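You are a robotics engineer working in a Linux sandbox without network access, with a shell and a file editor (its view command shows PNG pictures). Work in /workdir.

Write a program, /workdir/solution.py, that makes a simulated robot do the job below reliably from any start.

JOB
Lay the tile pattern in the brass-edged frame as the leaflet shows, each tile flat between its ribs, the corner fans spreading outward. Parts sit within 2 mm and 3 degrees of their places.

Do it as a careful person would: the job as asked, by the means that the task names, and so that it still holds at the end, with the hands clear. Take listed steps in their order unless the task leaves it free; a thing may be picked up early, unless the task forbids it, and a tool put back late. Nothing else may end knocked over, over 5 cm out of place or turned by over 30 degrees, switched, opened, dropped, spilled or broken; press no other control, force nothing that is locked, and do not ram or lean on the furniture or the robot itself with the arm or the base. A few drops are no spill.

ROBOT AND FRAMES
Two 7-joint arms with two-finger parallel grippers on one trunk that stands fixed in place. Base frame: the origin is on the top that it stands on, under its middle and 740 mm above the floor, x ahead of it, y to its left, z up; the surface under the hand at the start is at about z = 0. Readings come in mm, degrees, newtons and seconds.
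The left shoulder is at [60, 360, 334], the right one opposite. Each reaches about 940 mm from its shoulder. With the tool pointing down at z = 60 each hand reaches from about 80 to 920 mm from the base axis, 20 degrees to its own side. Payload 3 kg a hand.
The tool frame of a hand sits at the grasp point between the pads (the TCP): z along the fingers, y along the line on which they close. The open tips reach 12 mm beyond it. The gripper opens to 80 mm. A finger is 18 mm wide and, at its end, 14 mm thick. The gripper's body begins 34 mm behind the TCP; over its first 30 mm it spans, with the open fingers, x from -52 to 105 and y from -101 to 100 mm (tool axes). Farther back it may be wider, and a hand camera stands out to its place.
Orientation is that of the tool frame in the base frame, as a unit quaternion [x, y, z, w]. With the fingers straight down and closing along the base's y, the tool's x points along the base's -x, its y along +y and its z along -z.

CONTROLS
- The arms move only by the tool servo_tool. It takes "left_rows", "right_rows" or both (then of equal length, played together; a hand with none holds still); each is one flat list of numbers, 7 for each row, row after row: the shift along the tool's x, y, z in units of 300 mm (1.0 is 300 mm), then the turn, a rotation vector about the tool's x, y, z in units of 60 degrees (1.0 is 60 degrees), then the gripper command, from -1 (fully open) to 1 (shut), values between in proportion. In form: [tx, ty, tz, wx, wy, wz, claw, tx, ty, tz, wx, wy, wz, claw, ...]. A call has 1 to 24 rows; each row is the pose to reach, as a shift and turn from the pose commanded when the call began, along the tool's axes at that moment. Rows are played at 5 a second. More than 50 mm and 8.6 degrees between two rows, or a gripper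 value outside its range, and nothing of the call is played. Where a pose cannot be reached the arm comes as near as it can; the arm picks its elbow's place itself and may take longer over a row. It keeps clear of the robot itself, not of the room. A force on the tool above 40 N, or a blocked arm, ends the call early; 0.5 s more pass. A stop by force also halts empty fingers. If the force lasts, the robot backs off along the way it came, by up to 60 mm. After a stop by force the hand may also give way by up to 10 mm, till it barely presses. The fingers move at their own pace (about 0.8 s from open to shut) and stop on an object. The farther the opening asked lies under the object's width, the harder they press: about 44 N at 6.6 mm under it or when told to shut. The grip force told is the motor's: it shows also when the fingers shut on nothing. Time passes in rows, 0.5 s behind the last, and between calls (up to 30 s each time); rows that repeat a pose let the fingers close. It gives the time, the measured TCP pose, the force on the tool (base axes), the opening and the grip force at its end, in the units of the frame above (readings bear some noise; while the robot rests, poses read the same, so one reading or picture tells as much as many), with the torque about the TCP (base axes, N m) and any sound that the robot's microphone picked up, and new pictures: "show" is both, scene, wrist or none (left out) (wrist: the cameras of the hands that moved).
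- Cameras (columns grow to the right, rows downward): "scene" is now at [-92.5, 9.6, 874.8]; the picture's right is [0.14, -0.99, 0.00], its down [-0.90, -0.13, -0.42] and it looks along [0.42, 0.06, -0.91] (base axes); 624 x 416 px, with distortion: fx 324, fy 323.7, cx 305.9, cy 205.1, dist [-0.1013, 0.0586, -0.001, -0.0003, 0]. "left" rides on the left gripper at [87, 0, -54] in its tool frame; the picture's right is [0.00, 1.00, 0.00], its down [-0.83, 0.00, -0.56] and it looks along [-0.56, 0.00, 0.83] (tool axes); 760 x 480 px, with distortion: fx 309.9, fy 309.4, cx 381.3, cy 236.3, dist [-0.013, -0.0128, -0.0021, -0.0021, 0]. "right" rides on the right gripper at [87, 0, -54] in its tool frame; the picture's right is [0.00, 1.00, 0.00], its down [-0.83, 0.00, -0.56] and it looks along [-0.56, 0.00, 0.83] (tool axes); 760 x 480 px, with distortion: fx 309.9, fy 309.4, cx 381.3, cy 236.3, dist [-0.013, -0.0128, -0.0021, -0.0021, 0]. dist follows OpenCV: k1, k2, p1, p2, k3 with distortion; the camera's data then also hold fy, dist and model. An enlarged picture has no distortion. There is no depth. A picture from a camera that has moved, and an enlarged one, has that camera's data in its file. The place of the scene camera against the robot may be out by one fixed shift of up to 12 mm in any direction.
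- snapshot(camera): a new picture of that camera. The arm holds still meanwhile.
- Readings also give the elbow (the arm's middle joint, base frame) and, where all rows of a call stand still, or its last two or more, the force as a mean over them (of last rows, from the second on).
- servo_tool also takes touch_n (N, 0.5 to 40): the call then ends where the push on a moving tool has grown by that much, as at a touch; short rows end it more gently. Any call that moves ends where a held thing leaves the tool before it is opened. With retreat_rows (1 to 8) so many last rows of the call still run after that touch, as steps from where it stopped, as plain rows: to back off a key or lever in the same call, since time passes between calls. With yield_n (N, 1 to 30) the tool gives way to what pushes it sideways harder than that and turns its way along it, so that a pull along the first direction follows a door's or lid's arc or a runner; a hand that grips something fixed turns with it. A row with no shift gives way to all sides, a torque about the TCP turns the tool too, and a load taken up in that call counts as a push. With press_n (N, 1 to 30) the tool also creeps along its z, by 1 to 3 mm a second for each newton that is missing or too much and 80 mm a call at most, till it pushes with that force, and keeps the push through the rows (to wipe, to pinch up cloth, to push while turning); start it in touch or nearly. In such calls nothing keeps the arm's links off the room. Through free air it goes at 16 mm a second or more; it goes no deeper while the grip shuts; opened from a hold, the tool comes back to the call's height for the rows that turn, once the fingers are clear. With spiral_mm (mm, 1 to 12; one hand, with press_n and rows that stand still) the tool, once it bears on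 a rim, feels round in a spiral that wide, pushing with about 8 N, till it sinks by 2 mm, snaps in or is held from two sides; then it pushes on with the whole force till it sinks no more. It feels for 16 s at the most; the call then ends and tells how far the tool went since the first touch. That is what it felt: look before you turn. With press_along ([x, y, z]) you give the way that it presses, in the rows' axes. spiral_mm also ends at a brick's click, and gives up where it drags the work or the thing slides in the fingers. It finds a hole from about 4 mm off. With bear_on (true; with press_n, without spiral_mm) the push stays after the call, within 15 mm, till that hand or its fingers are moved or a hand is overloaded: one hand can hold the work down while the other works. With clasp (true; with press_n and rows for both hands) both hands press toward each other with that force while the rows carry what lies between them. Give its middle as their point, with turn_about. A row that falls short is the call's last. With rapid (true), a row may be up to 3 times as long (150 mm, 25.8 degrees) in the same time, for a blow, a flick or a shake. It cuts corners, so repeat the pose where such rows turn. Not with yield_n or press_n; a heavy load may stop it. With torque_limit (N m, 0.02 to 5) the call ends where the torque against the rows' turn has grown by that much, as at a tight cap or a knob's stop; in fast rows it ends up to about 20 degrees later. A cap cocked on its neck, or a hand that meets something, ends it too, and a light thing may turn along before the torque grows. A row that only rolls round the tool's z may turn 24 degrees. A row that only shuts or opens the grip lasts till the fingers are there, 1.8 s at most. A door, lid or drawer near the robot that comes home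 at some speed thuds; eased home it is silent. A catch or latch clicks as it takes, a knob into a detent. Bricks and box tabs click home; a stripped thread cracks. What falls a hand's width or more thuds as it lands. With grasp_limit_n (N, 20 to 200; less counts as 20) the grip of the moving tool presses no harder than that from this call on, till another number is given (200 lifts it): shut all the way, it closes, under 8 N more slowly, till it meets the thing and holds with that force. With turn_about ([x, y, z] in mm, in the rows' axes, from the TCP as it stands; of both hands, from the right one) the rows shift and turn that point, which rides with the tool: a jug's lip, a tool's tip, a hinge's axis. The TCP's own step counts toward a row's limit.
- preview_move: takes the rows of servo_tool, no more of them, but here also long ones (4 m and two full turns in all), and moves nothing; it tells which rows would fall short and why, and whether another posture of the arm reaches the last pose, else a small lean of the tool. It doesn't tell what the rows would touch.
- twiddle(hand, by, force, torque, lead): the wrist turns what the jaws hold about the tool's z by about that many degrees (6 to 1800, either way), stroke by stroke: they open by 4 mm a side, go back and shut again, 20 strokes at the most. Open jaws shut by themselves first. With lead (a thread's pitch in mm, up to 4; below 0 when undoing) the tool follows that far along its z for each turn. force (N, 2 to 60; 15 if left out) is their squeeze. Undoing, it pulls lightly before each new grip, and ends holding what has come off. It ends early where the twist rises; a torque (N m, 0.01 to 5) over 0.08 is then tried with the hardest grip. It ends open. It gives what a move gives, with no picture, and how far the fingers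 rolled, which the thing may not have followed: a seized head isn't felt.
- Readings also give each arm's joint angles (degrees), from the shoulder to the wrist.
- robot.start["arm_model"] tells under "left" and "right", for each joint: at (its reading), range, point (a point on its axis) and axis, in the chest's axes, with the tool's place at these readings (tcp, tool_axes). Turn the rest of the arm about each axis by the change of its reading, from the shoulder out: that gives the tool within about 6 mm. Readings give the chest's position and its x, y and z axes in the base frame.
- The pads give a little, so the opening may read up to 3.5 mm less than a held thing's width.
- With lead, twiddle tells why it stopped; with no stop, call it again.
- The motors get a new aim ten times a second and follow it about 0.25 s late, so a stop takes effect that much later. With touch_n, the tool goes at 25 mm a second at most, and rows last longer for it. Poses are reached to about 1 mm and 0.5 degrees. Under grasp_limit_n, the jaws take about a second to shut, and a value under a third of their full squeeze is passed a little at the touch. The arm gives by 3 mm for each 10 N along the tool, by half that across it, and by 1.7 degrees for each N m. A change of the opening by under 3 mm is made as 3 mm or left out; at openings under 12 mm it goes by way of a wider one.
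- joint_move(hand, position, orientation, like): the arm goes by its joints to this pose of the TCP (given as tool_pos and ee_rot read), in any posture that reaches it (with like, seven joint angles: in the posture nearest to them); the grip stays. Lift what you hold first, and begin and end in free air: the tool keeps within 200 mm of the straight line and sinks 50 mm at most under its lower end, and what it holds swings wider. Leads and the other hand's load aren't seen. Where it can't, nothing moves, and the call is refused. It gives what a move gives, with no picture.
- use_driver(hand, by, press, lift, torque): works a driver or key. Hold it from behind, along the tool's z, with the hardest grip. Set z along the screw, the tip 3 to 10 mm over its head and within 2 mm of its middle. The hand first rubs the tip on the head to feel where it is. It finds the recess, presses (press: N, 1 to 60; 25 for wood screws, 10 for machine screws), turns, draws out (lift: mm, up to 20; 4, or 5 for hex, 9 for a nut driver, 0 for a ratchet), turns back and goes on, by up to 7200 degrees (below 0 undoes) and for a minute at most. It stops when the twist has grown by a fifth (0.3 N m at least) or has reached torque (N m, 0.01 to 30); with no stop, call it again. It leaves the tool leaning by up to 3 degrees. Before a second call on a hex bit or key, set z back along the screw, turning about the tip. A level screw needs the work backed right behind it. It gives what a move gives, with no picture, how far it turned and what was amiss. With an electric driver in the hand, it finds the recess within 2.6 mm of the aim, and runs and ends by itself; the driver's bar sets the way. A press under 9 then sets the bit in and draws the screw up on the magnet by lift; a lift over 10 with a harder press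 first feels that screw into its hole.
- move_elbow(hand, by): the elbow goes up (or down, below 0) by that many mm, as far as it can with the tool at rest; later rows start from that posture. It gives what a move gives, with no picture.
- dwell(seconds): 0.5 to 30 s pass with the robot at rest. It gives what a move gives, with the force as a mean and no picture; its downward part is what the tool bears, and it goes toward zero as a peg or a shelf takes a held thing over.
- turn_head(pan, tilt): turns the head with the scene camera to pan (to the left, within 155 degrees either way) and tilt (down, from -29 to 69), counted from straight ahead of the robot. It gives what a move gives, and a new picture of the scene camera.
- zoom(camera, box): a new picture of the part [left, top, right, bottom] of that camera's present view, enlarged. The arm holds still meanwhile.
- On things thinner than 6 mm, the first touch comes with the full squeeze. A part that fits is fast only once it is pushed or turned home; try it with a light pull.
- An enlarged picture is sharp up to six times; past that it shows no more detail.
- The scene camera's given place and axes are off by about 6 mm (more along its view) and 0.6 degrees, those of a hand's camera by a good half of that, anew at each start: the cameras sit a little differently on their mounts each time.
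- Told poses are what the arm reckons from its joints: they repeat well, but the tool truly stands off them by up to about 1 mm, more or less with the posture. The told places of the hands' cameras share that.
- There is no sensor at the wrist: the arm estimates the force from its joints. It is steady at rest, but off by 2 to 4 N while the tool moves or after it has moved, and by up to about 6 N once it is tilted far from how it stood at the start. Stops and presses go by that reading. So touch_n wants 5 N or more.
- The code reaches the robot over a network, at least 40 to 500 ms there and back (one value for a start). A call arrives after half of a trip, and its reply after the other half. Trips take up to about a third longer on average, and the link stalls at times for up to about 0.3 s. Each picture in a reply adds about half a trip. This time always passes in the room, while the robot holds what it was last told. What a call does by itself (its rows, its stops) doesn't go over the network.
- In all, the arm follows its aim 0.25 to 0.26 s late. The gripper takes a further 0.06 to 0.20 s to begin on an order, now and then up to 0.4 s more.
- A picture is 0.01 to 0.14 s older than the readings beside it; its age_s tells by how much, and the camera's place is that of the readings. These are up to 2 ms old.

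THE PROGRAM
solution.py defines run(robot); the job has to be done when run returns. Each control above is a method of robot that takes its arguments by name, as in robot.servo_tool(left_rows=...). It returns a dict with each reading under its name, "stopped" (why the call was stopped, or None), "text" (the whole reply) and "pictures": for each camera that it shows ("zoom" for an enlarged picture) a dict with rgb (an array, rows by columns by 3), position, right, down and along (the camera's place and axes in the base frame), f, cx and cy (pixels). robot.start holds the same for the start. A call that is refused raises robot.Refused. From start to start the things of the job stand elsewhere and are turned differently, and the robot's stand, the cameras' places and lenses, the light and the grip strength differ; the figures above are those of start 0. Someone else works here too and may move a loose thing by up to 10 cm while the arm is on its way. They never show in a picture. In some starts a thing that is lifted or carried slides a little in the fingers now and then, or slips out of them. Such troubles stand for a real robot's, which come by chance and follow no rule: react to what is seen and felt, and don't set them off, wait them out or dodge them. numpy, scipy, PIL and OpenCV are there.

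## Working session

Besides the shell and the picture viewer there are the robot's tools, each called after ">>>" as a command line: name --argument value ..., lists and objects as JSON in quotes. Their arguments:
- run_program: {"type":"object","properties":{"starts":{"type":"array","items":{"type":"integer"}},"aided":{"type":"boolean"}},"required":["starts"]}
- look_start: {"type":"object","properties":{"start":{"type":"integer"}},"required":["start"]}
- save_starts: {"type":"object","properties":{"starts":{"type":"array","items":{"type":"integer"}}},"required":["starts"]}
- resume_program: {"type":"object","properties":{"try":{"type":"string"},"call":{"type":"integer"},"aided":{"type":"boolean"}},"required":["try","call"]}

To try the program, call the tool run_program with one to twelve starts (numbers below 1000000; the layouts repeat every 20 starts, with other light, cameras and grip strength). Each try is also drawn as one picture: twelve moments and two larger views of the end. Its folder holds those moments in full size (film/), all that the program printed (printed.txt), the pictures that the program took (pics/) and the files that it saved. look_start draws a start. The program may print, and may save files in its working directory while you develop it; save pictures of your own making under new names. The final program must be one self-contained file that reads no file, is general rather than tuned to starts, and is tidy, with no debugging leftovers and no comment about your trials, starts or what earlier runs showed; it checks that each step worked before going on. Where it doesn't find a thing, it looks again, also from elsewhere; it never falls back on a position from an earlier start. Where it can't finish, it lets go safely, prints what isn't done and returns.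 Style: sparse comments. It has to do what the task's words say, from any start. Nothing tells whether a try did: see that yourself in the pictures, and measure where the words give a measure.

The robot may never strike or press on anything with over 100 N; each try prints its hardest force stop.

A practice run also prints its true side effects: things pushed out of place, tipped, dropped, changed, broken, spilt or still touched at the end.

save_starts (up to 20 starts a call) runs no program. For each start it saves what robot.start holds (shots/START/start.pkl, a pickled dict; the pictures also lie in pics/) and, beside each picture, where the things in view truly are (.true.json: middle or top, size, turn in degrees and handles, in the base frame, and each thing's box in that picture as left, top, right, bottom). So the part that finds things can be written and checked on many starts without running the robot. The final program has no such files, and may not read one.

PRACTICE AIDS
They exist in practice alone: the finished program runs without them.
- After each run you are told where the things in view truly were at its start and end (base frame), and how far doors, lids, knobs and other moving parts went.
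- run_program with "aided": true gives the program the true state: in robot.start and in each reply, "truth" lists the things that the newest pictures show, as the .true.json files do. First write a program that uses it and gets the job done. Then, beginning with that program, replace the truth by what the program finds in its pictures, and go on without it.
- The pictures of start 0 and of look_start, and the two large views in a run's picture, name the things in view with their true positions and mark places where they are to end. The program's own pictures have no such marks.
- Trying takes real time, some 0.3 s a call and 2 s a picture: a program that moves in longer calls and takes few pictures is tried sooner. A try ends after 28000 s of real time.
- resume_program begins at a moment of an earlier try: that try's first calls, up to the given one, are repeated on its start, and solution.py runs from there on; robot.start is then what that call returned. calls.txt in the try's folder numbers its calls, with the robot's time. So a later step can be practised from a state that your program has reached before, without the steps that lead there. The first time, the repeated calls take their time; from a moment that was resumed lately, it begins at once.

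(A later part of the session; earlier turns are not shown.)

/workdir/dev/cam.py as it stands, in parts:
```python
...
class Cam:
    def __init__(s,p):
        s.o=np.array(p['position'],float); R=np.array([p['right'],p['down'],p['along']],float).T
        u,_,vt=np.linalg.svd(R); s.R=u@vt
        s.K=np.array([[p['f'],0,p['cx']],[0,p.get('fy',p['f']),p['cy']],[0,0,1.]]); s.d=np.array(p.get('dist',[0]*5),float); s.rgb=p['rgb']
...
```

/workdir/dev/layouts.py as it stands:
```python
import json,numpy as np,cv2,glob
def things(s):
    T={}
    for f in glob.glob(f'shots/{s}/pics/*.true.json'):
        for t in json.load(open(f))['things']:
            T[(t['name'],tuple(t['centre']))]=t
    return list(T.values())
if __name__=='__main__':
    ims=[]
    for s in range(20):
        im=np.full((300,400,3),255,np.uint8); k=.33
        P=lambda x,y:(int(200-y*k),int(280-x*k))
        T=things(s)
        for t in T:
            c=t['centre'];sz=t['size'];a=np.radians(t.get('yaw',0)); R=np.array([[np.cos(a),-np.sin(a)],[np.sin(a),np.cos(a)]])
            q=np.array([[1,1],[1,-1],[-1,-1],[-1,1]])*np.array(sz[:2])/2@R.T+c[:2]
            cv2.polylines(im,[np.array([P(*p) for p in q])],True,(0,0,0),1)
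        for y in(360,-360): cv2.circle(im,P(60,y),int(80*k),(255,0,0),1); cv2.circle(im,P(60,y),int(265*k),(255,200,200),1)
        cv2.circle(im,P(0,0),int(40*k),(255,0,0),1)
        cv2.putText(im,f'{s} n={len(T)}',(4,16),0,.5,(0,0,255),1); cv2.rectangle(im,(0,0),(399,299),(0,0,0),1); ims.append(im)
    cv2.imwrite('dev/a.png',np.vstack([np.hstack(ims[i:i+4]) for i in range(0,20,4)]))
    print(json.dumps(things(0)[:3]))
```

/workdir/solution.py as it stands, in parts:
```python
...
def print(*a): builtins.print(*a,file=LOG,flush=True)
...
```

View /workdir/dev/a.png

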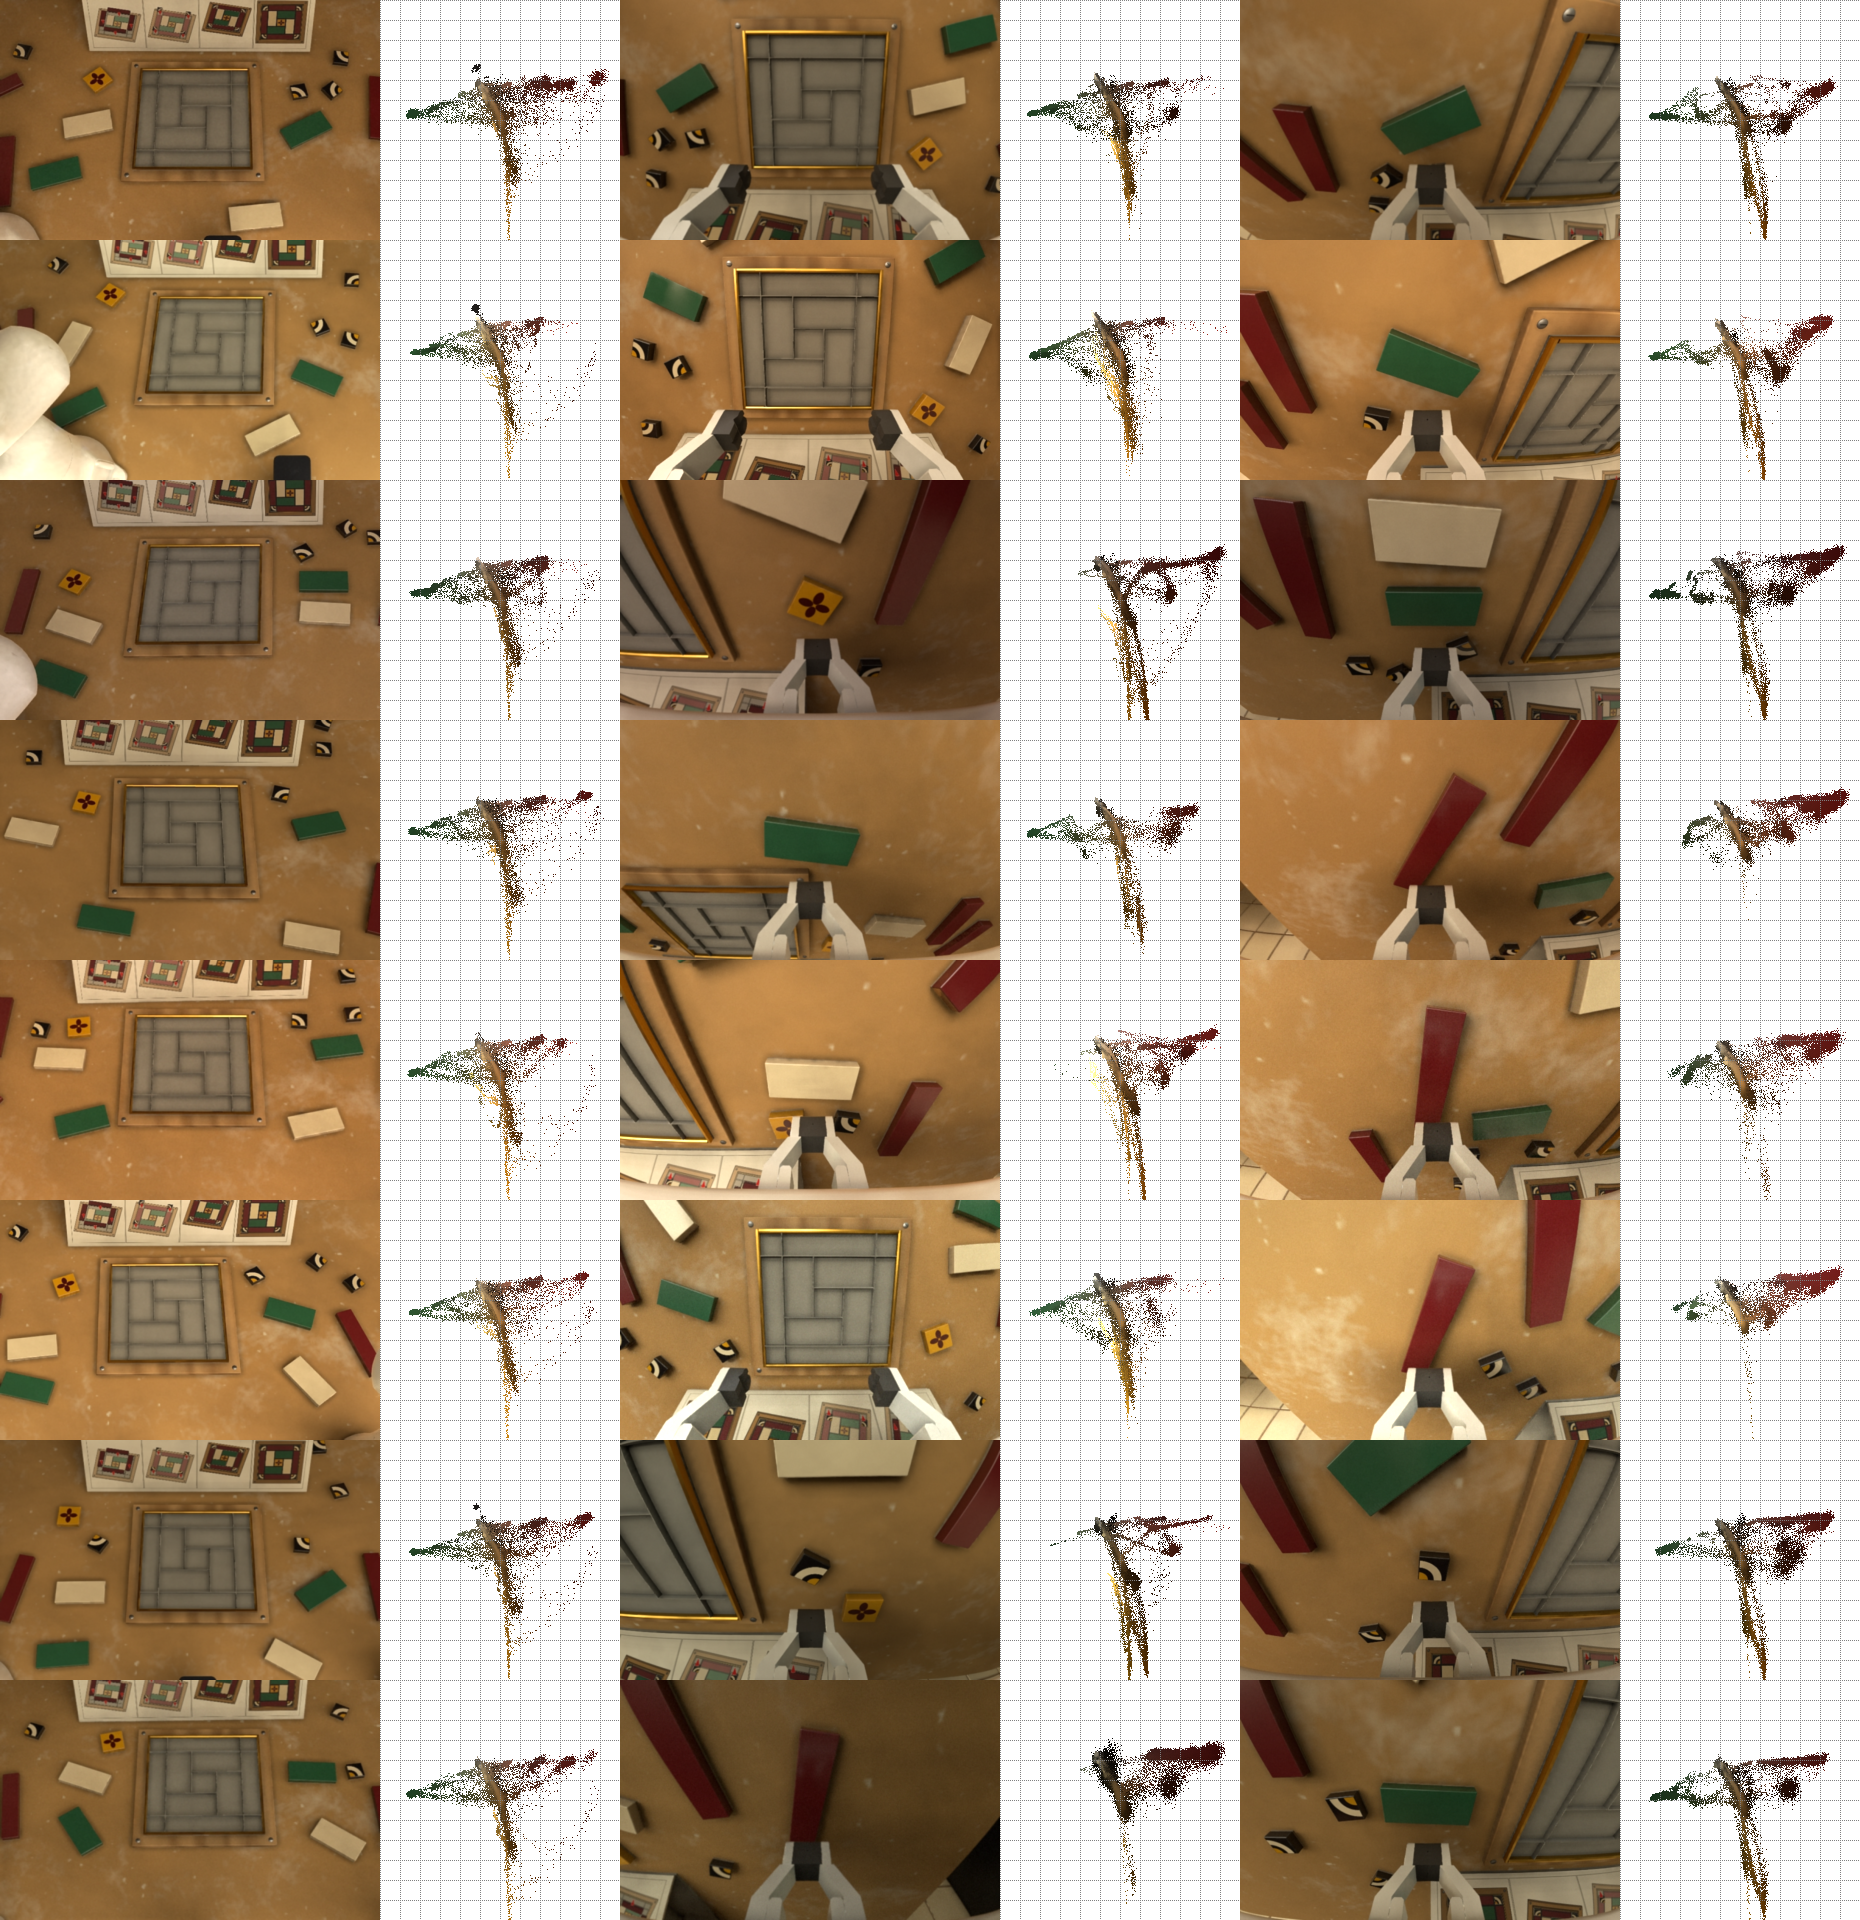

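```bash
cd /workdir; cat > dev/p1_geom.py <<'E'
"""Lay the tile pattern in the brass-edged frame. Lengths are in mm, angles in degrees.

A pose is (x, y, z, yaw, pitch, roll) or its 4 x 4 matrix. A hand's axes have z up and y along
the closing line; a tile's origin is the middle of its underside, with x along its length.
"""
from collections import namedtuple
from itertools import product

import cv2
import numpy as np
from numpy.linalg import inv, norm
from scipy.ndimage import gaussian_filter1d
from scipy.optimize import least_squares
from scipy.spatial.transform import Rotation

Pocket = namedtuple('Pocket', 'kind x y yaw')
Tile = namedtuple('Tile', 'kind pose')
Box = namedtuple('Box', 'pose half')

# In the leaflet's order. A corner tile's fan spreads toward its own +x, +y.
POCKETS = [
    Pocket('flower', 0, 0, 0),
    Pocket('green', 44, -22, 90), Pocket('green', -44, 22, 90),
    Pocket('cream', 22, 44, 0), Pocket('cream', -22, -44, 0),
    Pocket('border', 82, 0, 90), Pocket('border', -82, 0, 90),
    Pocket('border', 0, 82, 0), Pocket('border', 0, -82, 0),
    Pocket('corner', 82, 82, 0), Pocket('corner', -82, 82, 90),
    Pocket('corner', -82, -82, 180), Pocket('corner', 82, -82, 270),
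]
SIZE = {'flower': (40, 40), 'green': (84, 40), 'cream': (84, 40),
        'border': (128, 28), 'corner': (28, 28)}
THICK = 12.0
ROUNDING = 0.8
FAN_RADII = (9.0, 14.8, 22.8)
BED = 12.0
FRAME_HALF = 118.0
BRASS_EDGES = np.array([(97.3, 12.0), (98.3, 18.0), (100.4, 18.0), (100.4, 10.5)])
CARD_WIDTH, CARD_LENGTH, CARD_LEAN, CARD_FOOT = 420.0, 302.0, 28.7, 193.0
TIP = 12.3
BITE = 3.0
TOOL_AXES = np.diag([-1.0, 1.0, -1.0])


class Retry(Exception):
    """A step failed; the table has to be looked over again."""


class Stuck(Exception):
    """The job cannot be finished."""


# Geometry

def matrix(q):
    q = np.asarray(q, float)
    turn = Rotation.from_euler('ZYX', q[..., 3:].reshape(-1, 3), degrees=True).as_matrix()
    pose = np.zeros(q.shape[:-1] + (4, 4))
    pose[..., :3, :3] = turn.reshape(q.shape[:-1] + (3, 3))
    pose[..., :3, 3] = q[..., :3]
    pose[..., 3, 3] = 1
    return pose


def six(x=0.0, y=0.0, z=0.0, yaw=0.0, pitch=0.0, roll=0.0):
    return np.array([x, y, z, yaw, pitch, roll], float)


def at(*args, **kwargs):
    return matrix(six(*args, **kwargs))


def wrap(angle):
    return (angle + 180) % 360 - 180


def values(pose, near_yaw=0.0):
    q = np.r_[pose[:3, 3], Rotation.from_matrix(pose[:3, :3]).as_euler('ZYX', degrees=True)]
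    q[3] = near_yaw + wrap(q[3] - near_yaw)
    return q


def placed(pose, points):
    return np.asarray(points, float) @ pose[:3, :3].T + pose[:3, 3]


def unit(v):
    return v / np.maximum(norm(v, axis=-1, keepdims=True), 1e-9)


def ramp(v, zero, one):
    return np.clip((v - zero) / (one - zero), 0, 1)


def block(xs, ys, zs):
    return np.array(list(product(xs, ys, zs)), float)


def between(stops, step, turn):
    """Poses along the straight pieces through the stops, without the first stop."""
    path = []
    for a, b in zip(stops, stops[1:]):
        count = max(1, int(np.ceil(max(norm((b - a)[:3]) / step, norm((b - a)[3:]) / turn))))
        path += list(np.linspace(a, b, count + 1)[1:])
    return np.array(path)


def tile_points(tile):
    length, width = SIZE[tile.kind]
    return placed(tile.pose, block((-length / 2, length / 2), (-width / 2, width / 2), (0, THICK)))


def tile_box(tile):
    return Box(tile.pose @ at(z=THICK / 2), np.r_[SIZE[tile.kind], THICK] / 2)


def finger_hulls(gap, tip=TIP):
    hulls = []
    for side in (-1, 1):
        inner = side * gap / 2
        hulls.append(block((-9, 9), (inner, inner + side * 14), (-tip, 10)))
        hulls.append(np.vstack([block((-10, 10), (inner + side * 3, inner + side * 15), (9,)),
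                                block((-12, 12), (inner + side * 8, inner + side * 30), (36,))]))
    return hulls


HAND_HULLS = [
    np.vstack([block((-24, 24), (-95, 95), (34,)), block((-24, 24), (-101, 101), (45, 112))]),
    block((24, 52), (-17, 17), (41, 80)),
    block((-112, -24), (-30, 30), (41, 84)),
    np.array([(55 * np.cos(a), 55 * np.sin(a), z)
              for a in np.arange(12) * np.pi / 6 for z in (108, 290)]),
    block((0, 66), (-66, 66), (110, 146)),
]


def clearance(poses, hulls, boxes):
    """Least distance, by separating axes, between hulls riding on the poses and the boxes."""
    if not boxes:
        return np.inf
    local = inv(poses.reshape(-1, 4, 4))[:, None] @ np.array([b.pose for b in boxes])
    axes = local[..., :3, :3].swapaxes(-1, -2)
    own = np.broadcast_to(np.eye(3), axes.shape)
    crossed = np.cross(own[..., None, :], axes[..., None, :, :]).reshape(axes.shape[:2] + (9, 3))
    ways = unit(np.concatenate([own, axes, crossed], 2))
    middle = (ways * local[..., None, :3, 3]).sum(-1)
    extent = (abs(ways @ local[..., :3, :3]) * np.array([b.half for b in boxes])[:, None]).sum(-1)
    least = np.inf
    for hull in hulls:
        spans = ways @ hull.T - middle[..., None]
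        least = min(least, (np.maximum(spans.min(-1), -spans.max(-1)) - extent).max(-1).min())
    return least

E
cat > dev/p2_vision.py <<'E'

# Vision

class View:
    """A picture with its camera; what the given hulls cover reads as NaN."""

    def __init__(self, picture, mount, hulls=()):
        self.told = np.eye(4)
        axes = np.array([picture['right'], picture['down'], picture['along']]).T
        self.told[:3, :3] = Rotation.from_matrix(axes).as_matrix()
        self.told[:3, 3] = picture['position']
        self.focal = np.array([picture['f'], picture.get('fy', picture['f'])])
        self.centre = np.array([picture['cx'], picture['cy']])
        self.dist = picture.get('dist', [0] * 5)
        self.pose = self.told @ mount
        self.rgb = cv2.GaussianBlur(np.asarray(picture['rgb'], np.float32), (0, 0), 0.6)
        self.covered = np.zeros(self.rgb.shape[:2], np.uint8)
        for hull in hulls:
            shape = cv2.convexHull(np.round(self.project(hull)).astype(np.int32))
            cv2.fillConvexPoly(self.covered, shape, 1)
        self.rgb[self.covered > 0] = np.nan

    def project(self, points):
        local = placed(inv(self.pose), points)
        flat = np.clip(local[..., :2] / np.maximum(local[..., 2:], 1e-3), -1.7, 1.7)
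        x, y = flat[..., 0], flat[..., 1]
        k1, k2, p1, p2, k3 = self.dist
        r2 = x * x + y * y
        gain = 1 + r2 * (k1 + r2 * (k2 + r2 * k3))
        bent = np.stack([x * gain + 2 * p1 * x * y + p2 * (r2 + 2 * x * x),
                         y * gain + 2 * p2 * x * y + p1 * (r2 + 2 * y * y)], -1)
        return np.where(abs(flat) < 1.7, bent * self.focal + self.centre, np.sign(flat) * 2e4)

    def colours(self, pixels):
        return cv2.remap(self.rgb, pixels.astype(np.float32), None, cv2.INTER_LINEAR,
                         borderMode=cv2.BORDER_CONSTANT, borderValue=(np.nan,) * 3)

    def across(self, points, tangents, offsets):
        """Colour profiles across edges, with the edges' pixels and normals."""
        pixels = self.project(points)
        along = unit(self.project(points + tangents) - pixels)
        normals = along[:, ::-1] * (1, -1)
        line = pixels[:, None] + normals[:, None] * offsets[:, None]
        profiles = np.mean([self.colours(line + k * along[:, None]) for k in (-2, -1, 0, 1, 2)], 0)
        return profiles, pixels, normals


def ground(xs, ys, z):
    return np.stack(np.broadcast_arrays(xs[:, None], ys[None, :], float(z)), -1)


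def shades(rgb, reference=None):
    """How much each sample is of each glaze, judged against the wood of the table."""
    logs = np.log(rgb + 6)
    tones = np.stack([logs[..., 0] - logs[..., 1], logs[..., 2] - logs[..., 1], logs[..., 1]], -1)
    if reference is None:
        wood = (abs(tones[..., 0] - 0.33) < 0.15) & (abs(tones[..., 1] + 0.6) < 0.2)
        reference = np.median(tones[wood], 0) if wood.sum() > 50 else np.array([0.33, -0.58, 4.3])
    red, pale, light = np.moveaxis(np.nan_to_num(tones - reference), -1, 0)
    hue = red + 0.45 * np.maximum(pale, 0)
    neutral = ramp(pale, 0.1, 0.22) * ramp(abs(hue), 0.3, 0.15)
    ochre = ramp(-pale, 0.2, 0.4) * ramp(light, -0.9, -0.6)
    border = ramp(hue, 0.17, 0.4)
    return {'green': ramp(-hue, 0.12, 0.3), 'border': border, 'neutral': neutral,
            'cream': neutral * ramp(light, -0.25, 0.05), 'ochre': ochre,
            'flower': np.maximum(ochre, 0.6 * border), 'corner': np.maximum(neutral, ochre),
            'bed': ramp(pale, 0.2, 0.33), 'reference': reference}


def rectangles(evidence, size, step, yaws, least, rim=8.0):
    """Peaks (score, row, column, yaw) where a rectangle is filled and its rim is not."""
    reach = int((norm(size) / 2 + 2 * rim) / step)
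    x, y = np.mgrid[-reach:reach + 1, -reach:reach + 1] * step
    scores = []
    for a in np.radians(yaws):
        out = np.maximum(abs(x * np.cos(a) + y * np.sin(a)) - size[0] / 2,
                         abs(y * np.cos(a) - x * np.sin(a)) - size[1] / 2)
        inside, outside = ramp(out, 0, -step), ramp(abs(out - rim), rim / 2 + step, rim / 2)
        kernel = inside / inside.sum() - outside / outside.sum()
        scores.append(cv2.filter2D(evidence.astype(np.float32), -1, kernel,
                                   borderType=cv2.BORDER_CONSTANT))
    best, turn = np.max(scores, 0), np.argmax(scores, 0)
    window = np.ones((int(size[1] / step) | 1,) * 2, np.uint8)
    peaks = np.argwhere((best == cv2.dilate(best, window)) & (best > least))
    return sorted(((best[i, j], i, j, yaws[turn[i, j]]) for i, j in peaks), reverse=True)[:12]


def tile_edges(kind, eye, fan):
    """Edges (points, tangent, sharp) that a tile shows to an eye given in its own axes."""
    middle = np.array([0, 0, 7.0])
    half = np.r_[SIZE[kind], 10] / 2 - ROUNDING
    basis, spread = np.eye(3), np.linspace(-0.92, 0.92, 14)[:, None]
    edges = []
    for i, sj, sk in product(range(3), (-1, 1), (-1, 1)):
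        j, k = (i + 1) % 3, (i + 2) % 3
        facing = int(sj * (eye - middle)[j] > half[j]) + int(sk * (eye - middle)[k] > half[k])
        if not facing:
            continue
        outward = sj * basis[j] + sk * basis[k]
        points = middle + outward * half + basis[i] * half * (spread[1::3] if i == 2 else spread)
        grazing = unit(np.cross(basis[i], eye - points[0]))
        bulge = unit(outward) if facing == 2 else grazing * np.sign(grazing @ outward)
        edges.append((points + ROUNDING * bulge, basis[i], facing == 1))
        if outward[2] < 0:
            edges.append((points * (1, 1, 0) + 0.55 * outward * (1, 1, 0), basis[i], False))
    for radius in FAN_RADII if fan else ():
        a = np.radians(45 + 36 * spread)
        edges.append((np.hstack([radius * np.cos(a) - 14, radius * np.sin(a) - 14, 0 * a + THICK]),
                      np.hstack([-np.sin(a), np.cos(a), 0 * a]), True))
    return edges


def fit_edges(view, pose, edges_of, spread):
    """Pose near the given one that puts a thing's edges on colour steps, and each edge's support."""
    rng = np.random.default_rng(0)
    spread = np.asarray(spread, float)
    free = np.flatnonzero(spread)
    for share, soft in ((1, 0.4), (0.35, 0.3), (0.12, 0.0), (0.05, 0.0)):
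        edges = edges_of(placed(inv(pose), view.pose[:3, 3]))
        points = np.vstack([p for p, _, _ in edges])
        tangents = np.vstack([np.broadcast_to(t, p.shape) for p, t, _ in edges]) @ pose[:3, :3].T
        sharp = np.concatenate([[s] * len(p) for p, _, s in edges])
        _, pixels, normals = view.across(placed(pose, points), tangents, np.zeros(1))
        moves = [pose @ matrix(np.eye(6)[k] * spread * 0.01) for k in free]
        slopes = np.array([((view.project(placed(m, points)) - pixels) * normals).sum(1)
                           for m in moves]) * 100 * share
        reach = np.clip(3 * np.percentile(norm(slopes, axis=0), 90), 5, 150)
        step = max(0.33, reach / 45)
        offsets = np.arange(-50, 51) * step
        profiles = view.across(placed(pose, points), tangents, offsets)[0]
        blur = max(1.0 / step, 1.6)
        jump = norm(gaussian_filter1d(profiles, blur, axis=1, order=1, truncate=3), axis=2)
        jump *= 2.5 * blur / (np.nan_to_num(profiles, nan=70).mean((1, 2))[:, None] + 20)
        seen = ~np.isnan(jump[:, 50])
        response = np.nan_to_num(jump / (jump + 0.3), nan=0.15)
        weights = np.where(sharp, 1.0, soft) * seen
        mean, scatter, index = np.zeros(len(free)), np.eye(len(free)), np.arange(len(points))
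        for count in (3000, 1500, 800, 500, 400, 300, 300, 300):
            tries = rng.multivariate_normal(mean, scatter, count, method='cholesky')
            place = np.clip(tries @ slopes / step + 50, 0, 99.99)
            low = place.astype(int)
            found = response[index, low] * (low + 1 - place) + response[index, low + 1] * (place - low)
            score = found @ weights / max(weights.sum(), 1) - 0.003 * (tries ** 2).sum(1) * share
            elite = tries[np.argsort(-score)[:40]]
            mean = elite[:10].mean(0)
            scatter = 1.3 * (elite - mean).T @ (elite - mean) / 40 + 1e-8 * np.eye(len(free))
        change = np.zeros(6)
        change[free] = mean * spread[free] * share
        pose = pose @ matrix(change)
    there = response[index, np.clip(np.rint(mean @ slopes / step + 50), 0, 100).astype(int)]
    parts = np.split(np.where(seen, there, np.nan), np.cumsum([len(p) for p, _, _ in edges])[:-1])
    support = [np.nanmean(part) for part, (_, _, s) in zip(parts, edges)
               if s and np.isfinite(part).sum() > 5]
    return pose, np.array(support)


def fit_tile(view, tile, spread, fan=True):
    """The tile moved onto its edges in the view, and how well its outline is borne out."""
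    fan = fan and tile.kind == 'corner'
    pose, support = fit_edges(view, tile.pose, lambda eye: tile_edges(tile.kind, eye, fan), spread)
    quality = np.sort(support)[:2].mean() if len(support) > 2 else 0.0
    return Tile(tile.kind, pose), quality


def top_face(view, tile):
    length, width = SIZE[tile.kind]
    points = ground(np.arange(2.5 - length / 2, length / 2 - 2), np.arange(2.5 - width / 2, width / 2 - 2), THICK)
    return points, view.colours(view.project(placed(tile.pose, points)))


def fan_turn(view, tile):
    """The quarter turn that brings a corner tile's pose onto its fan, and how well that matches."""
    points, rgb = top_face(view, tile)
    radius = norm(points[..., :2] + 14, axis=-1)
    fan = 0.6 * (radius < FAN_RADII[0]) + ((radius > FAN_RADII[1]) & (radius < FAN_RADII[2]))
    seen = ~np.isnan(rgb[..., 0])
    if seen.mean() < 0.6:
        return 0, 0.0
    matches = [np.corrcoef(np.rot90(fan, k)[seen], rgb[..., 0][seen])[0, 1] for k in range(4)]
    return 90 * int(np.argmax(matches)), max(matches)


def find_tiles(view, points, hidden, kinds):
    """Tiles (score, tile) of these kinds that lie whole within a grid of points on the table."""
    rgb = view.colours(view.project(points))
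    rgb[hidden] = np.nan
    shade = shades(rgb)
    step = points[1, 0, 0] - points[0, 0, 0]
    found = []
    for kind in kinds:
        length, width = SIZE[kind]
        yaws = np.arange(0, 90 if length == width else 180, 6 if length > 100 else 9)
        for score, i, j, yaw in rectangles(shade[kind], (length, width), step, yaws, 0.5):
            tile = Tile(kind, at(*points[i, j, :2], 0, yaw))
            tile, quality = fit_tile(view, tile, six(2.5, 2.5, 0, 120 / length + 2), fan=False)
            face = shades(top_face(view, tile)[1], shade['reference'])
            if kind == 'corner':
                turn, match = fan_turn(view, tile)
                tile = Tile(kind, tile.pose @ at(yaw=turn))
            elif kind == 'flower':
                match = min(1.5 * face['ochre'].mean(), 5 * face['border'].mean())
            else:
                match = face[kind].mean()
            note('cand', kind, values(tile.pose)[[0, 1, 3]], score, quality, match)
            if quality > 0.3 and match > 0.5:
                found.append((score + quality + min(match, 1), tile))
    return found


def find_frame(view):
    """Rough pose of the frame from its grey bed, or None."""
    points = ground(np.arange(120, 700, 3.0), np.arange(-450, 450, 3.0), BED)
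    rgb = view.colours(view.project(points))
    shade = shades(rgb)
    for _, i, j, yaw in rectangles(shade['bed'], (194, 194), 3.0, np.arange(-20, 21, 2), 0.7, 12):
        return six(*points[i, j, :2], 0, yaw)
    return None


def brass_points(view, frame, window):
    """Points (side, edge, place along it, pixel, normal) on the brass strip's two outlines."""
    rows, along, offsets = [], np.linspace(-90, 90, 46), np.arange(-30, 30.1, 0.25)
    for side in range(4):
        pose = matrix(frame) @ at(yaw=90 * side)
        eye = placed(inv(pose), view.pose[:3, 3])[0]
        for edge, sign in ((0 if eye < 94 else 1, 1), (2 if eye < 100 else 3, -1)):
            out, up = BRASS_EDGES[edge]
            points = placed(pose, np.c_[0 * along + out, along, 0 * along + up])
            rgb, pixels, normals = view.across(points, pose[:3, 1], offsets)
            scale = ((view.project(points + pose[:3, 0]) - pixels) * normals).sum(1)[:, None]
            brass = (rgb[..., 1] - rgb[..., 2]) / (rgb[..., 1] + rgb[..., 2] + 10)
            rise = np.nan_to_num(gaussian_filter1d(brass, 2, axis=1, order=1)) * 4 * sign * np.sign(scale)
            best = np.where(abs(offsets) < np.clip(window * abs(scale), 1.5, 29), rise, -1).argmax(1)
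            for n, k in enumerate(best):
                before, peak, after = rise[n, k - 1:k + 2]
                if peak > max(0.035, before, after):
                    shift = offsets[k] + 0.125 * (before - after) / (before - 2 * peak + after)
                    rows.append([side, edge, along[n], *(pixels[n] + shift * normals[n]), *normals[n]])
    return np.array(rows).reshape(-1, 7)


def calibrate(views, mount, frame, mount_spread, frame_spread, windows):
    """Fit a camera's mount and the frame's pose to the brass edges in the views."""
    spread = np.r_[mount_spread, frame_spread]
    guess, free = np.r_[mount, frame], np.flatnonzero(spread)

    def state(x):
        full = guess.copy()
        full[free] += x * spread[free]
        for view in views:
            view.pose = view.told @ matrix(full[:6])
        return full[:6], full[6:]

    def misfits(x):
        pose, parts = matrix(state(x)[1]), [x]
        for view, rows in zip(views, seen):
            angle, (out, up) = rows[:, 0] * np.pi / 2, BRASS_EDGES[rows[:, 1].astype(int)].T
            points = np.c_[out * np.cos(angle) - rows[:, 2] * np.sin(angle),
                           out * np.sin(angle) + rows[:, 2] * np.cos(angle), up]
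            parts.append(((view.project(placed(pose, points)) - rows[:, 3:5]) * rows[:, 5:]).sum(1))
        return np.concatenate(parts)

    x = np.zeros(len(free))
    for window in windows:
        frame = state(x)[1]
        seen = [brass_points(view, frame, window) for view in views]
        fit = least_squares(misfits, x, loss='soft_l1', f_scale=0.5)
        x = fit.x
    good = (abs(fit.fun[len(x):]) < 1.5).sum() / len(views)
    note('calib', len(views), *state(x), good, np.median(abs(fit.fun)))
    return (*state(x), good > 60)


def leaflet_edges(eye):
    lean = np.radians(CARD_LEAN)
    up, share = np.array([np.sin(lean), 0, np.cos(lean)]), np.linspace(0.03, 0.97, 30)[:, None]
    edges = [((share - 0.5) * (0, CARD_WIDTH, 0), np.array([0, 1.0, 0]), True)]
    return edges + [((0, y, 0) + up * 90 * share[::2], up, True) for y in (-CARD_WIDTH / 2, CARD_WIDTH / 2)]


def find_leaflet(view, frame):
    """Pose of the middle of the leaflet's lower edge, or None."""
    points = ground(frame[0] + np.arange(110, 330, 2.0), frame[1] + np.arange(-400, 400, 2.0), 0)
    white = shades(view.colours(view.project(points)))['bed'].astype(np.float32)
    span = int(CARD_WIDTH / 2)
    strip = cv2.blur(white, (span, 5), borderType=cv2.BORDER_CONSTANT)
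    score = strip[6:] - strip[:-6]
    i, j = np.unravel_index(score.argmax(), score.shape)
    pose, support = fit_edges(view, at(*points[i + 3, j]), leaflet_edges, six(3, 8, 0, 2))
    note('leaflet', values(pose), score[i, j], support)
    return pose if len(support) == 3 and np.sort(support)[1] > 0.3 else None


def behind_leaflet(leaflet, eye, points):
    """Which points on the table the leaflet hides from the eye, or stands on."""
    card = inv(leaflet @ at(pitch=CARD_LEAN))
    start, ends = placed(card, eye), placed(card, points)
    share = start[0] / np.where(abs(start[0] - ends[..., 0]) < 1e-6, 1e-6, start[0] - ends[..., 0])
    hits = start + share[..., None] * (ends - start)
    foot = placed(inv(leaflet), points)
    return ((share > 0) & (share < 1) & (abs(hits[..., 1]) < CARD_WIDTH / 2 + 3) & (hits[..., 2] < CARD_LENGTH + 5)
            | (abs(foot[..., 0] - CARD_FOOT / 2) < CARD_FOOT / 2) & (abs(foot[..., 1]) < CARD_WIDTH / 2))

E
cat > dev/off.py <<'E'
import sys,pickle,time,glob,json; sys.path.insert(0,'/workdir/dev')
exec(open('/workdir/dev/p1_geom.py').read()); exec(open('/workdir/dev/p2_vision.py').read())
np.set_printoptions(precision=2,suppress=True,linewidth=170)
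VERB=[False]
def note(*a):
    if VERB[0]: print(*[np.round(x,2) if isinstance(x,(float,np.floating)) else x for x in a])
from layouts import things
def draw(view,tiles,gain=1.4):
    im=np.clip(np.nan_to_num(view.rgb,nan=20)*gain,0,255).astype(np.uint8)[...,::-1].copy()
    for t in tiles:
        for p,_,s in tile_edges(t.kind,placed(inv(t.pose),view.pose[:3,3]),t.kind=='corner'):
            for u in view.project(placed(t.pose,p)): cv2.circle(im,tuple(int(round(x*8)) for x in u),8,(255,255,0) if s else (255,0,255),-1,cv2.LINE_AA,3)
    return im
E
cat > dev/t10.py <<'E'
exec(open('/workdir/dev/off.py').read())
for s in (0,1,2,7,11,14,17,19):
    L=pickle.load(open(f'runs/008_start{s}/log.pkl','rb')); T=things(s)
    VERB[0]=False
    v=View(L[0]['pic'],np.eye(4)); F=find_frame(v)
    z=View(L[2]['pic'],np.eye(4)); m,F2,ok=calibrate([z],six(),F,six(),six(10,10,0,3),(5,3,2))
    t0=time.time()
    cs=[View(l['pic'],np.eye(4),[placed(at(*l['st']['right_tool_pos'])@np.block([[Rotation.from_quat(l['st']['right_ee_rot']).as_matrix()@TOOL_AXES,np.zeros((3,1))],[0,0,0,1]]),h) for h in finger_hulls(80)]) for l in L if l['tag']=='cal' and l['hand']=='right']
    F3=find_frame(cs[0])
    m,F3,ok=calibrate(cs[:1],six(),F3,six(),six(10,10,0,3),(5,3))
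    m,F3,ok=calibrate(cs,six(),F3,six(4,4,4,.5,.5,.5),six(10,10,0,3),(8,5,3,1.5))
    ms,_,ok2=calibrate([z],six(),F3,six(9,9,9,.6,.6,.6),six(),(15,8,3,2))
    v=View(L[0]['pic'],matrix(ms)); lf=find_leaflet(v,F3)
    c=[t for t in T if t['name']=='leaflet'][0]
    print(s,F[[0,1,3]],F2[[0,1,3]],F3[[0,1,3]],m,ok,'scene',ms,ok2,'leaf',values(lf)[[0,1,3]]-[c['centre'][0]-96.5,c['centre'][1],0],c['yaw'],round(time.time()-t0,1))
    t0=time.time()
    for l in L[1:4]:
        z=View(l['pic'],matrix(ms)); P=ground(np.arange(60,F3[0]+350,2.),np.arange(-650,650,2.)+F3[1],7)
        hid=behind_leaflet(lf,z.pose[:3,3],P)|(abs(P[...,:2]-F3[:2]).max(-1)<104)
        log=[]; note=lambda *a: log.append(a)
        find_tiles(z,P,hid,SIZE); note=lambda *a:0
        for _,k,q,sc,qu,ma in log:
            t=min(T,key=lambda t:norm(q[:2]-t['centre'][:2])); d=q[:2]-t['centre'][:2]
            good=norm(d)<4; acc=qu>.3 and ma>.5
            if good!=acc or (good and (qu<.42 or ma<.7 or sc<.7 or norm(d)>2.5)): print('   ','ACC' if acc else 'rej',k,t['name'],d,round((q[2]-t['yaw']+45)%90-45,1),np.array([sc,qu,ma]))
    print('   t',round(time.time()-t0,1))
E
python3 dev/t10.py
```

```text
0 [288.  42.   0.] [288.76  40.76  -0.05] [305.52  50.71   0.26] [ 0.2   1.17  2.54 -0.33 -0.17 -0.03] True scene [-2.82 -5.94  4.02 -0.17 -0.43  0.59] True leaf [ 5.01  2.69 -0.  ] -90.0 0.8
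    ACC border border tile [1.61 1.39] -0.4 [0.71 0.61 0.65]
   t 5.0
1 [324. 141.   0.] [322.89 139.57  -0.19] [305.02 149.86   0.46] [ 1.41 -0.67  3.25 -0.35  0.24  0.43] True scene [ 127.72 -172.38   77.46    0.75   -8.85  -11.32] True leaf [-5.2  10.95 -1.65] -90.0 0.9
    ACC green oblong tile [23.17  4.46] 2.9 [0.94 0.44 0.96]
    ACC cream oblong tile [27.27 -5.62] 1.9 [0.99 0.61 1.  ]
    ACC corner corner tile [10.66  9.2 ] 2.8 [0.69 0.43 0.57]
    ACC corner corner tile [14.66 10.57] 6.3 [0.68 0.38 0.85]
    ACC flower flower tile [-3.21  3.37] -1.0 [0.87 0.39 1.09]
    ACC green oblong tile [10.39  8.77] -1.4 [0.96 0.36 1.  ]
    ACC green oblong tile [23.17  4.43] 3.0 [0.94 0.44 0.96]
    ACC cream oblong tile [27.27 -5.55] 1.8 [0.99 0.6  1.  ]
    ACC corner corner tile [10.71  9.23] 2.6 [0.71 0.42 0.57]
    ACC corner corner tile [14.61 10.6 ] 5.4 [0.69 0.37 0.85]
    ACC corner corner tile [-12.4    7.29] 2.2 [0.68 0.52 0.63]
    ACC corner corner tile [-4.81 21.5 ] 5.1 [0.56 0.3  0.75]
    ACC flower flower tile [-3.58  3.53] -0.3 [0.88 0.4  1.12]
    ACC green oblong tile [10.44  8.74] -1.4 [0.96 0.36 1.  ]
    ACC corner corner tile [-12.56   7.19] 2.4 [0.71 0.52 0.66]
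   t 6.1
2 [408. 150.   0.] [406.38 147.04   0.3 ] [405.9  149.77   0.2 ] [-2.83 -2.6  -2.02 -0.03 -0.05 -0.33] True scene [ 5.01 -4.09 -2.17  0.17 -0.42 -0.29] True leaf [4.43 1.83 0.04] -90.0 0.8
    ACC border border tile [ 2.21 -1.75] 0.2 [0.97 0.67 1.  ]
    ACC corner corner tile [ 2.22 -0.18] 0.9 [0.68 0.63 0.84]
    ACC flower flower tile [ 0.17 -0.23] -0.8 [0.85 0.39 1.03]
    ACC green oblong tile [0.22 0.22] -0.3 [0.94 0.42 0.94]
    ACC corner corner tile [ 2.27 -0.14] 1.0 [0.63 0.64 0.83]
    ACC corner corner tile [ 1.98 -0.1 ] 0.9 [0.63 0.64 0.78]
    ACC flower flower tile [ 0.13 -0.18] -0.4 [0.85 0.39 1.04]
    ACC green oblong tile [0.21 0.16] -0.3 [0.94 0.42 0.94]
   t 6.0
7 [402. -39.   0.] [400.62 -40.88  -0.23] [404.93 -49.55   0.22] [-1.05  0.86 -0.99 -0.18  0.51  0.34] True scene [ 8.45 -5.67  7.74 -0.51  0.04 -0.13] True leaf [ 3.43  1.15 -0.  ] -90.0 0.8
    ACC flower flower tile [-0.85  0.39] 0.9 [0.86 0.38 1.03]
    rej border border tile [1.52 3.01] -3.0 [0.51 0.   0.51]
    rej corner corner tile [0.16 0.27] -5.2 [0.69 0.   0.85]
    ACC flower flower tile [-0.77  0.57] 1.1 [0.86 0.4  1.04]
   t 6.0
11 [414.   0.   0.] [414.06   0.09  -0.2 ] [404.18  -0.45   0.16] [-4.16  1.87 -0.63  0.01  0.24 -0.12] True scene [ 4.77  8.53 -4.28 -0.28 -0.23 -0.01] True leaf [ 2.64 -1.69  1.75] -88.0 0.9
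    ACC corner corner tile [0.15 1.37] -0.5 [0.64 0.52 0.89]
    ACC corner corner tile [-0.48  0.14] 1.6 [0.62 0.57 0.79]
    ACC corner corner tile [-0.04  1.27] -0.9 [0.69 0.52 0.88]
    ACC corner corner tile [-0.56  0.25] 1.3 [0.61 0.62 0.76]
    ACC border border tile [-1.15 -2.07] 0.6 [0.92 0.38 0.93]
   t 5.5
14 [354. -42.   0.] [355.13 -43.53   0.36] [355.57 -49.44  -0.22] [ 0.95 -1.3  -0.3   0.2  -0.11  0.23] True scene [  2.4    4.7  -10.22   0.44   0.18   0.41] True leaf [ 5.34 -0.23 -0.04] -90.0 0.8
    ACC border border tile [-0.96  0.9 ] -0.8 [0.92 0.33 0.92]
    ACC border border tile [-0.7   1.29] -0.5 [0.86 0.36 0.85]
   t 5.7
17 [291.  -9.   0.] [291.4  -11.22  -0.28] [304.88   0.23   0.37] [-2.59  0.44 -5.97 -0.17  0.25 -0.31] True scene [-1.19  7.29 -3.26 -0.44 -0.64  1.31] True leaf [3.62 1.92 0.29] -90.0 0.9
    ACC border border tile [1.82 2.7 ] 0.3 [0.99 0.58 1.  ]
    rej corner corner tile [ 1.96 -0.18] -9.8 [0.74 0.36 0.41]
    ACC corner corner tile [1.65 1.91] 0.8 [0.6  0.66 0.84]
    ACC flower flower tile [-1.26  0.23] 1.0 [0.88 0.41 1.08]
    rej border border tile [1.46 1.  ] -0.2 [0.65 0.   0.57]
    rej corner corner tile [ 2.28 -0.37] -10.5 [0.72 0.45 0.36]
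    ACC corner corner tile [1.8  1.89] 0.4 [0.62 0.66 0.84]
    ACC flower flower tile [-0.91  0.25] 1.1 [0.89 0.41 1.11]
   t 5.2
19 [363.   6.   0.] [364.43   4.06   0.36] [356.14  -1.18   0.03] [ 0.65  0.51 -3.   -0.12  0.47  0.05] True scene [-0.15  7.2   1.12  0.24  0.32 -0.  ] True leaf [ 4.95 -1.07  0.59] -89.0 0.9
    ACC corner corner tile [1.27 0.39] 2.0 [0.58 0.55 0.88]
    ACC border border tile [ 0.47 -2.55] 0.0 [0.98 0.57 1.  ]
    ACC corner corner tile [1.32 0.33] 2.0 [0.61 0.54 0.88]
    ACC cream oblong tile [ 1.75 -1.84] 0.8 [0.99 0.5  1.  ]
   t 5.7
```

```bash
cd /workdir; python3 - <<'E'
s=open('dev/p2_vision.py').read()
s=s.replace("""        jump = norm(gaussian_filter1d(profiles, blur, axis=1, order=1, truncate=3), axis=2)
        jump *= 2.5 * blur / (np.nan_to_num(profiles, nan=70).mean((1, 2))[:, None] + 20)
""","""        profiles /= np.nan_to_num(profiles, nan=60).mean(1, keepdims=True) + 12
        jump = 2.5 * blur * norm(gaussian_filter1d(profiles, blur, axis=1, order=1, truncate=3), axis=2)
""")
a=s.index("def fan_turn"); b=s.index("def find_tiles")
s=s[:a]+'''def onto_fan(view, tile, turns=(0, 90, 180, 270)):
    """A corner tile turned so that its fan matches the view best, and how well that is."""
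    options = []
    for turn in turns:
        turned = Tile(tile.kind, tile.pose @ at(yaw=turn))
        points, rgb = top_face(view, turned)
        radius = norm(points[..., :2] + 14, axis=-1)
        fan = 0.6 * (radius < FAN_RADII[0]) + ((radius > FAN_RADII[1]) & (radius < FAN_RADII[2]))
        seen = ~np.isnan(rgb[..., 0])
        match = np.corrcoef(fan[seen], rgb[..., 0][seen])[0, 1] if seen.mean() > 0.6 else 0
        options.append((turned, np.nan_to_num(match)))
    return max(options, key=lambda option: option[1])


'''+s[b:]
s=s.replace("""            tile, quality = fit_tile(view, tile, six(2.5, 2.5, 0, 120 / length + 2), fan=False)
""","""            if kind == 'corner':
                tile = onto_fan(view, tile, range(0, 360, 15))[0]
            tile, quality = fit_tile(view, tile, six(2.5, 2.5, 0, 120 / length + 2))
""")
s=s.replace("""                turn, match = fan_turn(view, tile)
                tile = Tile(kind, tile.pose @ at(yaw=turn))
""","""                tile, match = onto_fan(view, tile)
""")
s=s.replace("def fit_tile(view, tile, spread, fan=True):","def fit_tile(view, tile, spread):")
s=s.replace("""    fan = fan and tile.kind == 'corner'
""","").replace("tile_edges(tile.kind, eye, fan)","tile_edges(tile.kind, eye)").replace("def tile_edges(kind, eye, fan):","def tile_edges(kind, eye):").replace("FAN_RADII if fan else ()","FAN_RADII if kind == 'corner' else ()")
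open('dev/p2_vision.py','w').write(s)
s=open('dev/off.py').read().replace(",t.kind=='corner')",")"); open('dev/off.py','w').write(s)
s=open('dev/t10.py').read()
s=s.replace("ms,_,ok2=calibrate([z],six(),F3,six(9,9,9,.6,.6,.6),six(),(15,8,3,2))","ms,_,ok2=calibrate([z],six(*((F3-F2)[:3]@z.told[:3,:3])),F3,six(9,9,9,.6,.6,.6),six(),(4,3,2))\n    print('   wrist leaf',[ (values(p)[[0,1,3]]-[[t for t in T if t['name']=='leaflet'][0]['centre'][0]-96.5,0,0]).round(1) for p in [fit_edges(c,at([t for t in T if t['name']=='leaflet'][0]['centre'][0]-96.5,F3[1]),lambda e:leaflet_edges(e)[:1],six(3,0,0,2))[0] for c in cs[:4]]])")
s=s.replace("(good and (qu<.42 or ma<.7 or sc<.7 or norm(d)>2.5))","(good and (qu<.5 or ma<.7 or sc<.6 or norm(d)>3))")
open('dev/t10.py','w').write(s)
E
python3 dev/t10.py
```

```text
   wrist leaf [array([ 4.2, 50.7, -0. ]), array([ 8.2, 50.7, -0.1]), array([ 6.3, 50.7,  0.1]), array([-0. , 50.7, -0. ])]
0 [288.  42.   0.] [288.76  40.76  -0.05] [305.52  50.71   0.26] [ 0.2   1.17  2.54 -0.33 -0.17 -0.03] True scene [-5.13 -6.98  3.77 -0.22 -0.29  0.53] True leaf [ 5.01  2.67 -0.  ] -90.0 1.0
    ACC border border tile [1.79 1.  ] -0.5 [0.71 0.67 0.65]
    ACC border border tile [-1.56  0.35] 0.7 [0.96 0.47 1.  ]
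   t 6.1
   wrist leaf [array([  2.9, 149.9,   0.7]), array([  7.1, 149.9,   0.4]), array([  5.5, 149.9,   0.5]), array([ -0. , 149.9,  -0. ])]
1 [324. 141.   0.] [322.89 139.57  -0.19] [305.02 149.86   0.46] [ 1.41 -0.67  3.25 -0.35  0.24  0.43] True scene [ -4.99   6.72 -21.08  -0.58  -0.25  -0.4 ] True leaf [3.12 2.69 0.63] -90.0 1.0
    ACC border border tile [ 2.27 -2.11] 0.1 [1.   0.66 1.  ]
    ACC border border tile [ 3.33 -1.3 ] -0.2 [0.96 0.68 1.  ]
    ACC cream oblong tile [-3.04 -0.22] 0.3 [0.69 0.31 1.  ]
    ACC cream oblong tile [-3.29 -0.16] 0.4 [0.69 0.32 1.  ]
    ACC border border tile [-3.99  1.22] 0.1 [0.89 0.45 0.92]
   t 6.9
   wrist leaf [array([  3.9, 149.8,   0.3]), array([  7.9, 149.8,   0.2]), array([  5.7, 149.8,   0.3]), array([ -0. , 149.8,  -0. ])]
2 [408. 150.   0.] [406.38 147.04   0.3 ] [405.9  149.77   0.2 ] [-2.83 -2.6  -2.02 -0.03 -0.05 -0.33] True scene [ 4.88 -4.11 -2.2   0.17 -0.41 -0.29] True leaf [4.41 1.84 0.03] -90.0 1.0
    ACC green oblong tile [0.24 0.26] -0.3 [0.94 0.42 0.94]
    ACC green oblong tile [0.23 0.19] -0.3 [0.94 0.42 0.94]
   t 7.6
   wrist leaf [array([  3.3, -49.6,   0.2]), array([  6.4, -49.6,   0.3]), array([  5. , -49.6,   0.3]), array([ -0. , -49.6,  -0. ])]
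7 [402. -39.   0.] [400.62 -40.88  -0.23] [404.93 -49.55   0.22] [-1.05  0.86 -0.99 -0.18  0.51  0.34] True scene [ 9.24 -5.8   7.67 -0.5  -0.01 -0.13] True leaf [ 3.43  1.16 -0.  ] -90.0 1.0
    ACC border border tile [ 0.97 -0.36] -0.2 [0.95 0.5  0.98]
    ACC corner corner tile [0.81 0.28] -0.7 [0.8  0.35 0.71]
    rej border border tile [0.95 0.32] -0.4 [0.51 0.   0.42]
   t 6.7
   wrist leaf [array([ 2.1, -0.4,  1.8]), array([ 5.8, -0.4,  2. ]), array([ 3.7, -0.4,  1.9]), array([-0. , -0.4, -0. ])]
11 [414.   0.   0.] [414.06   0.09  -0.2 ] [404.18  -0.45   0.16] [-4.16  1.87 -0.63  0.01  0.24 -0.12] True scene [ 4.81  8.9  -4.23 -0.27 -0.23  0.01] True leaf [ 2.6  -1.6   1.72] -88.0 0.9
    ACC border border tile [-1.26 -2.13] 0.6 [0.92 0.41 0.93]
   t 5.7
   wrist leaf [array([  4.6, -49.4,  -0.3]), array([  8. , -49.4,  -0.3]), array([  5.8, -49.4,  -0.2]), array([ -0. , -49.4,  -0. ])]
14 [354. -42.   0.] [355.13 -43.53   0.36] [355.57 -49.44  -0.22] [ 0.95 -1.3  -0.3   0.2  -0.11  0.23] True scene [  3.56   4.66 -10.3    0.45   0.12   0.41] True leaf [ 4.98  0.09 -0.18] -90.0 0.9
    ACC border border tile [-1.06  1.13] -0.8 [0.91 0.37 0.92]
    ACC border border tile [-0.73  1.46] -0.8 [0.85 0.39 0.85]
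   t 6.4
   wrist leaf [array([3. , 0.2, 0.4]), array([7.6, 0.2, 0.3]), array([4.5, 0.2, 0.4]), array([-0. ,  0.2, -0. ])]
17 [291.  -9.   0.] [291.4  -11.22  -0.28] [304.88   0.23   0.37] [-2.59  0.44 -5.97 -0.17  0.25 -0.31] True scene [-2.21  6.68 -3.29 -0.42 -0.58  1.27] True leaf [3.41 2.01 0.13] -90.0 1.0
    ACC corner corner tile [0.5  0.18] -1.4 [0.74 0.37 0.75]
    ACC corner corner tile [1.65 2.82] 2.3 [0.73 0.45 0.78]
    ACC corner corner tile [1.92 1.36] 0.6 [0.59 0.67 0.91]
    rej border border tile [1.36 0.9 ] -0.4 [0.65 0.   0.57]
    ACC corner corner tile [0.65 0.3 ] -1.8 [0.77 0.36 0.76]
    ACC corner corner tile [1.85 2.87] 2.4 [0.71 0.47 0.78]
   t 6.0
   wrist leaf [array([ 5.1, -1.2,  0.5]), array([ 9.1, -1.2,  0.6]), array([ 6.9, -1.2,  0.7]), array([-0. , -1.2, -0. ])]
19 [363.   6.   0.] [364.43   4.06   0.36] [356.14  -1.18   0.03] [ 0.65  0.51 -3.   -0.12  0.47  0.05] True scene [1.04 7.69 1.2  0.25 0.25 0.02] True leaf [ 5.16 -1.27  0.54] -89.0 1.0
    rej border border tile [-0.02  1.36] 0.4 [0.77 0.27 0.74]
    ACC corner corner tile [1.5  0.34] 1.7 [0.59 0.58 0.91]
    ACC border border tile [ 0.9  -1.39] 0.5 [0.99 0.49 1.  ]
   t 6.6
```

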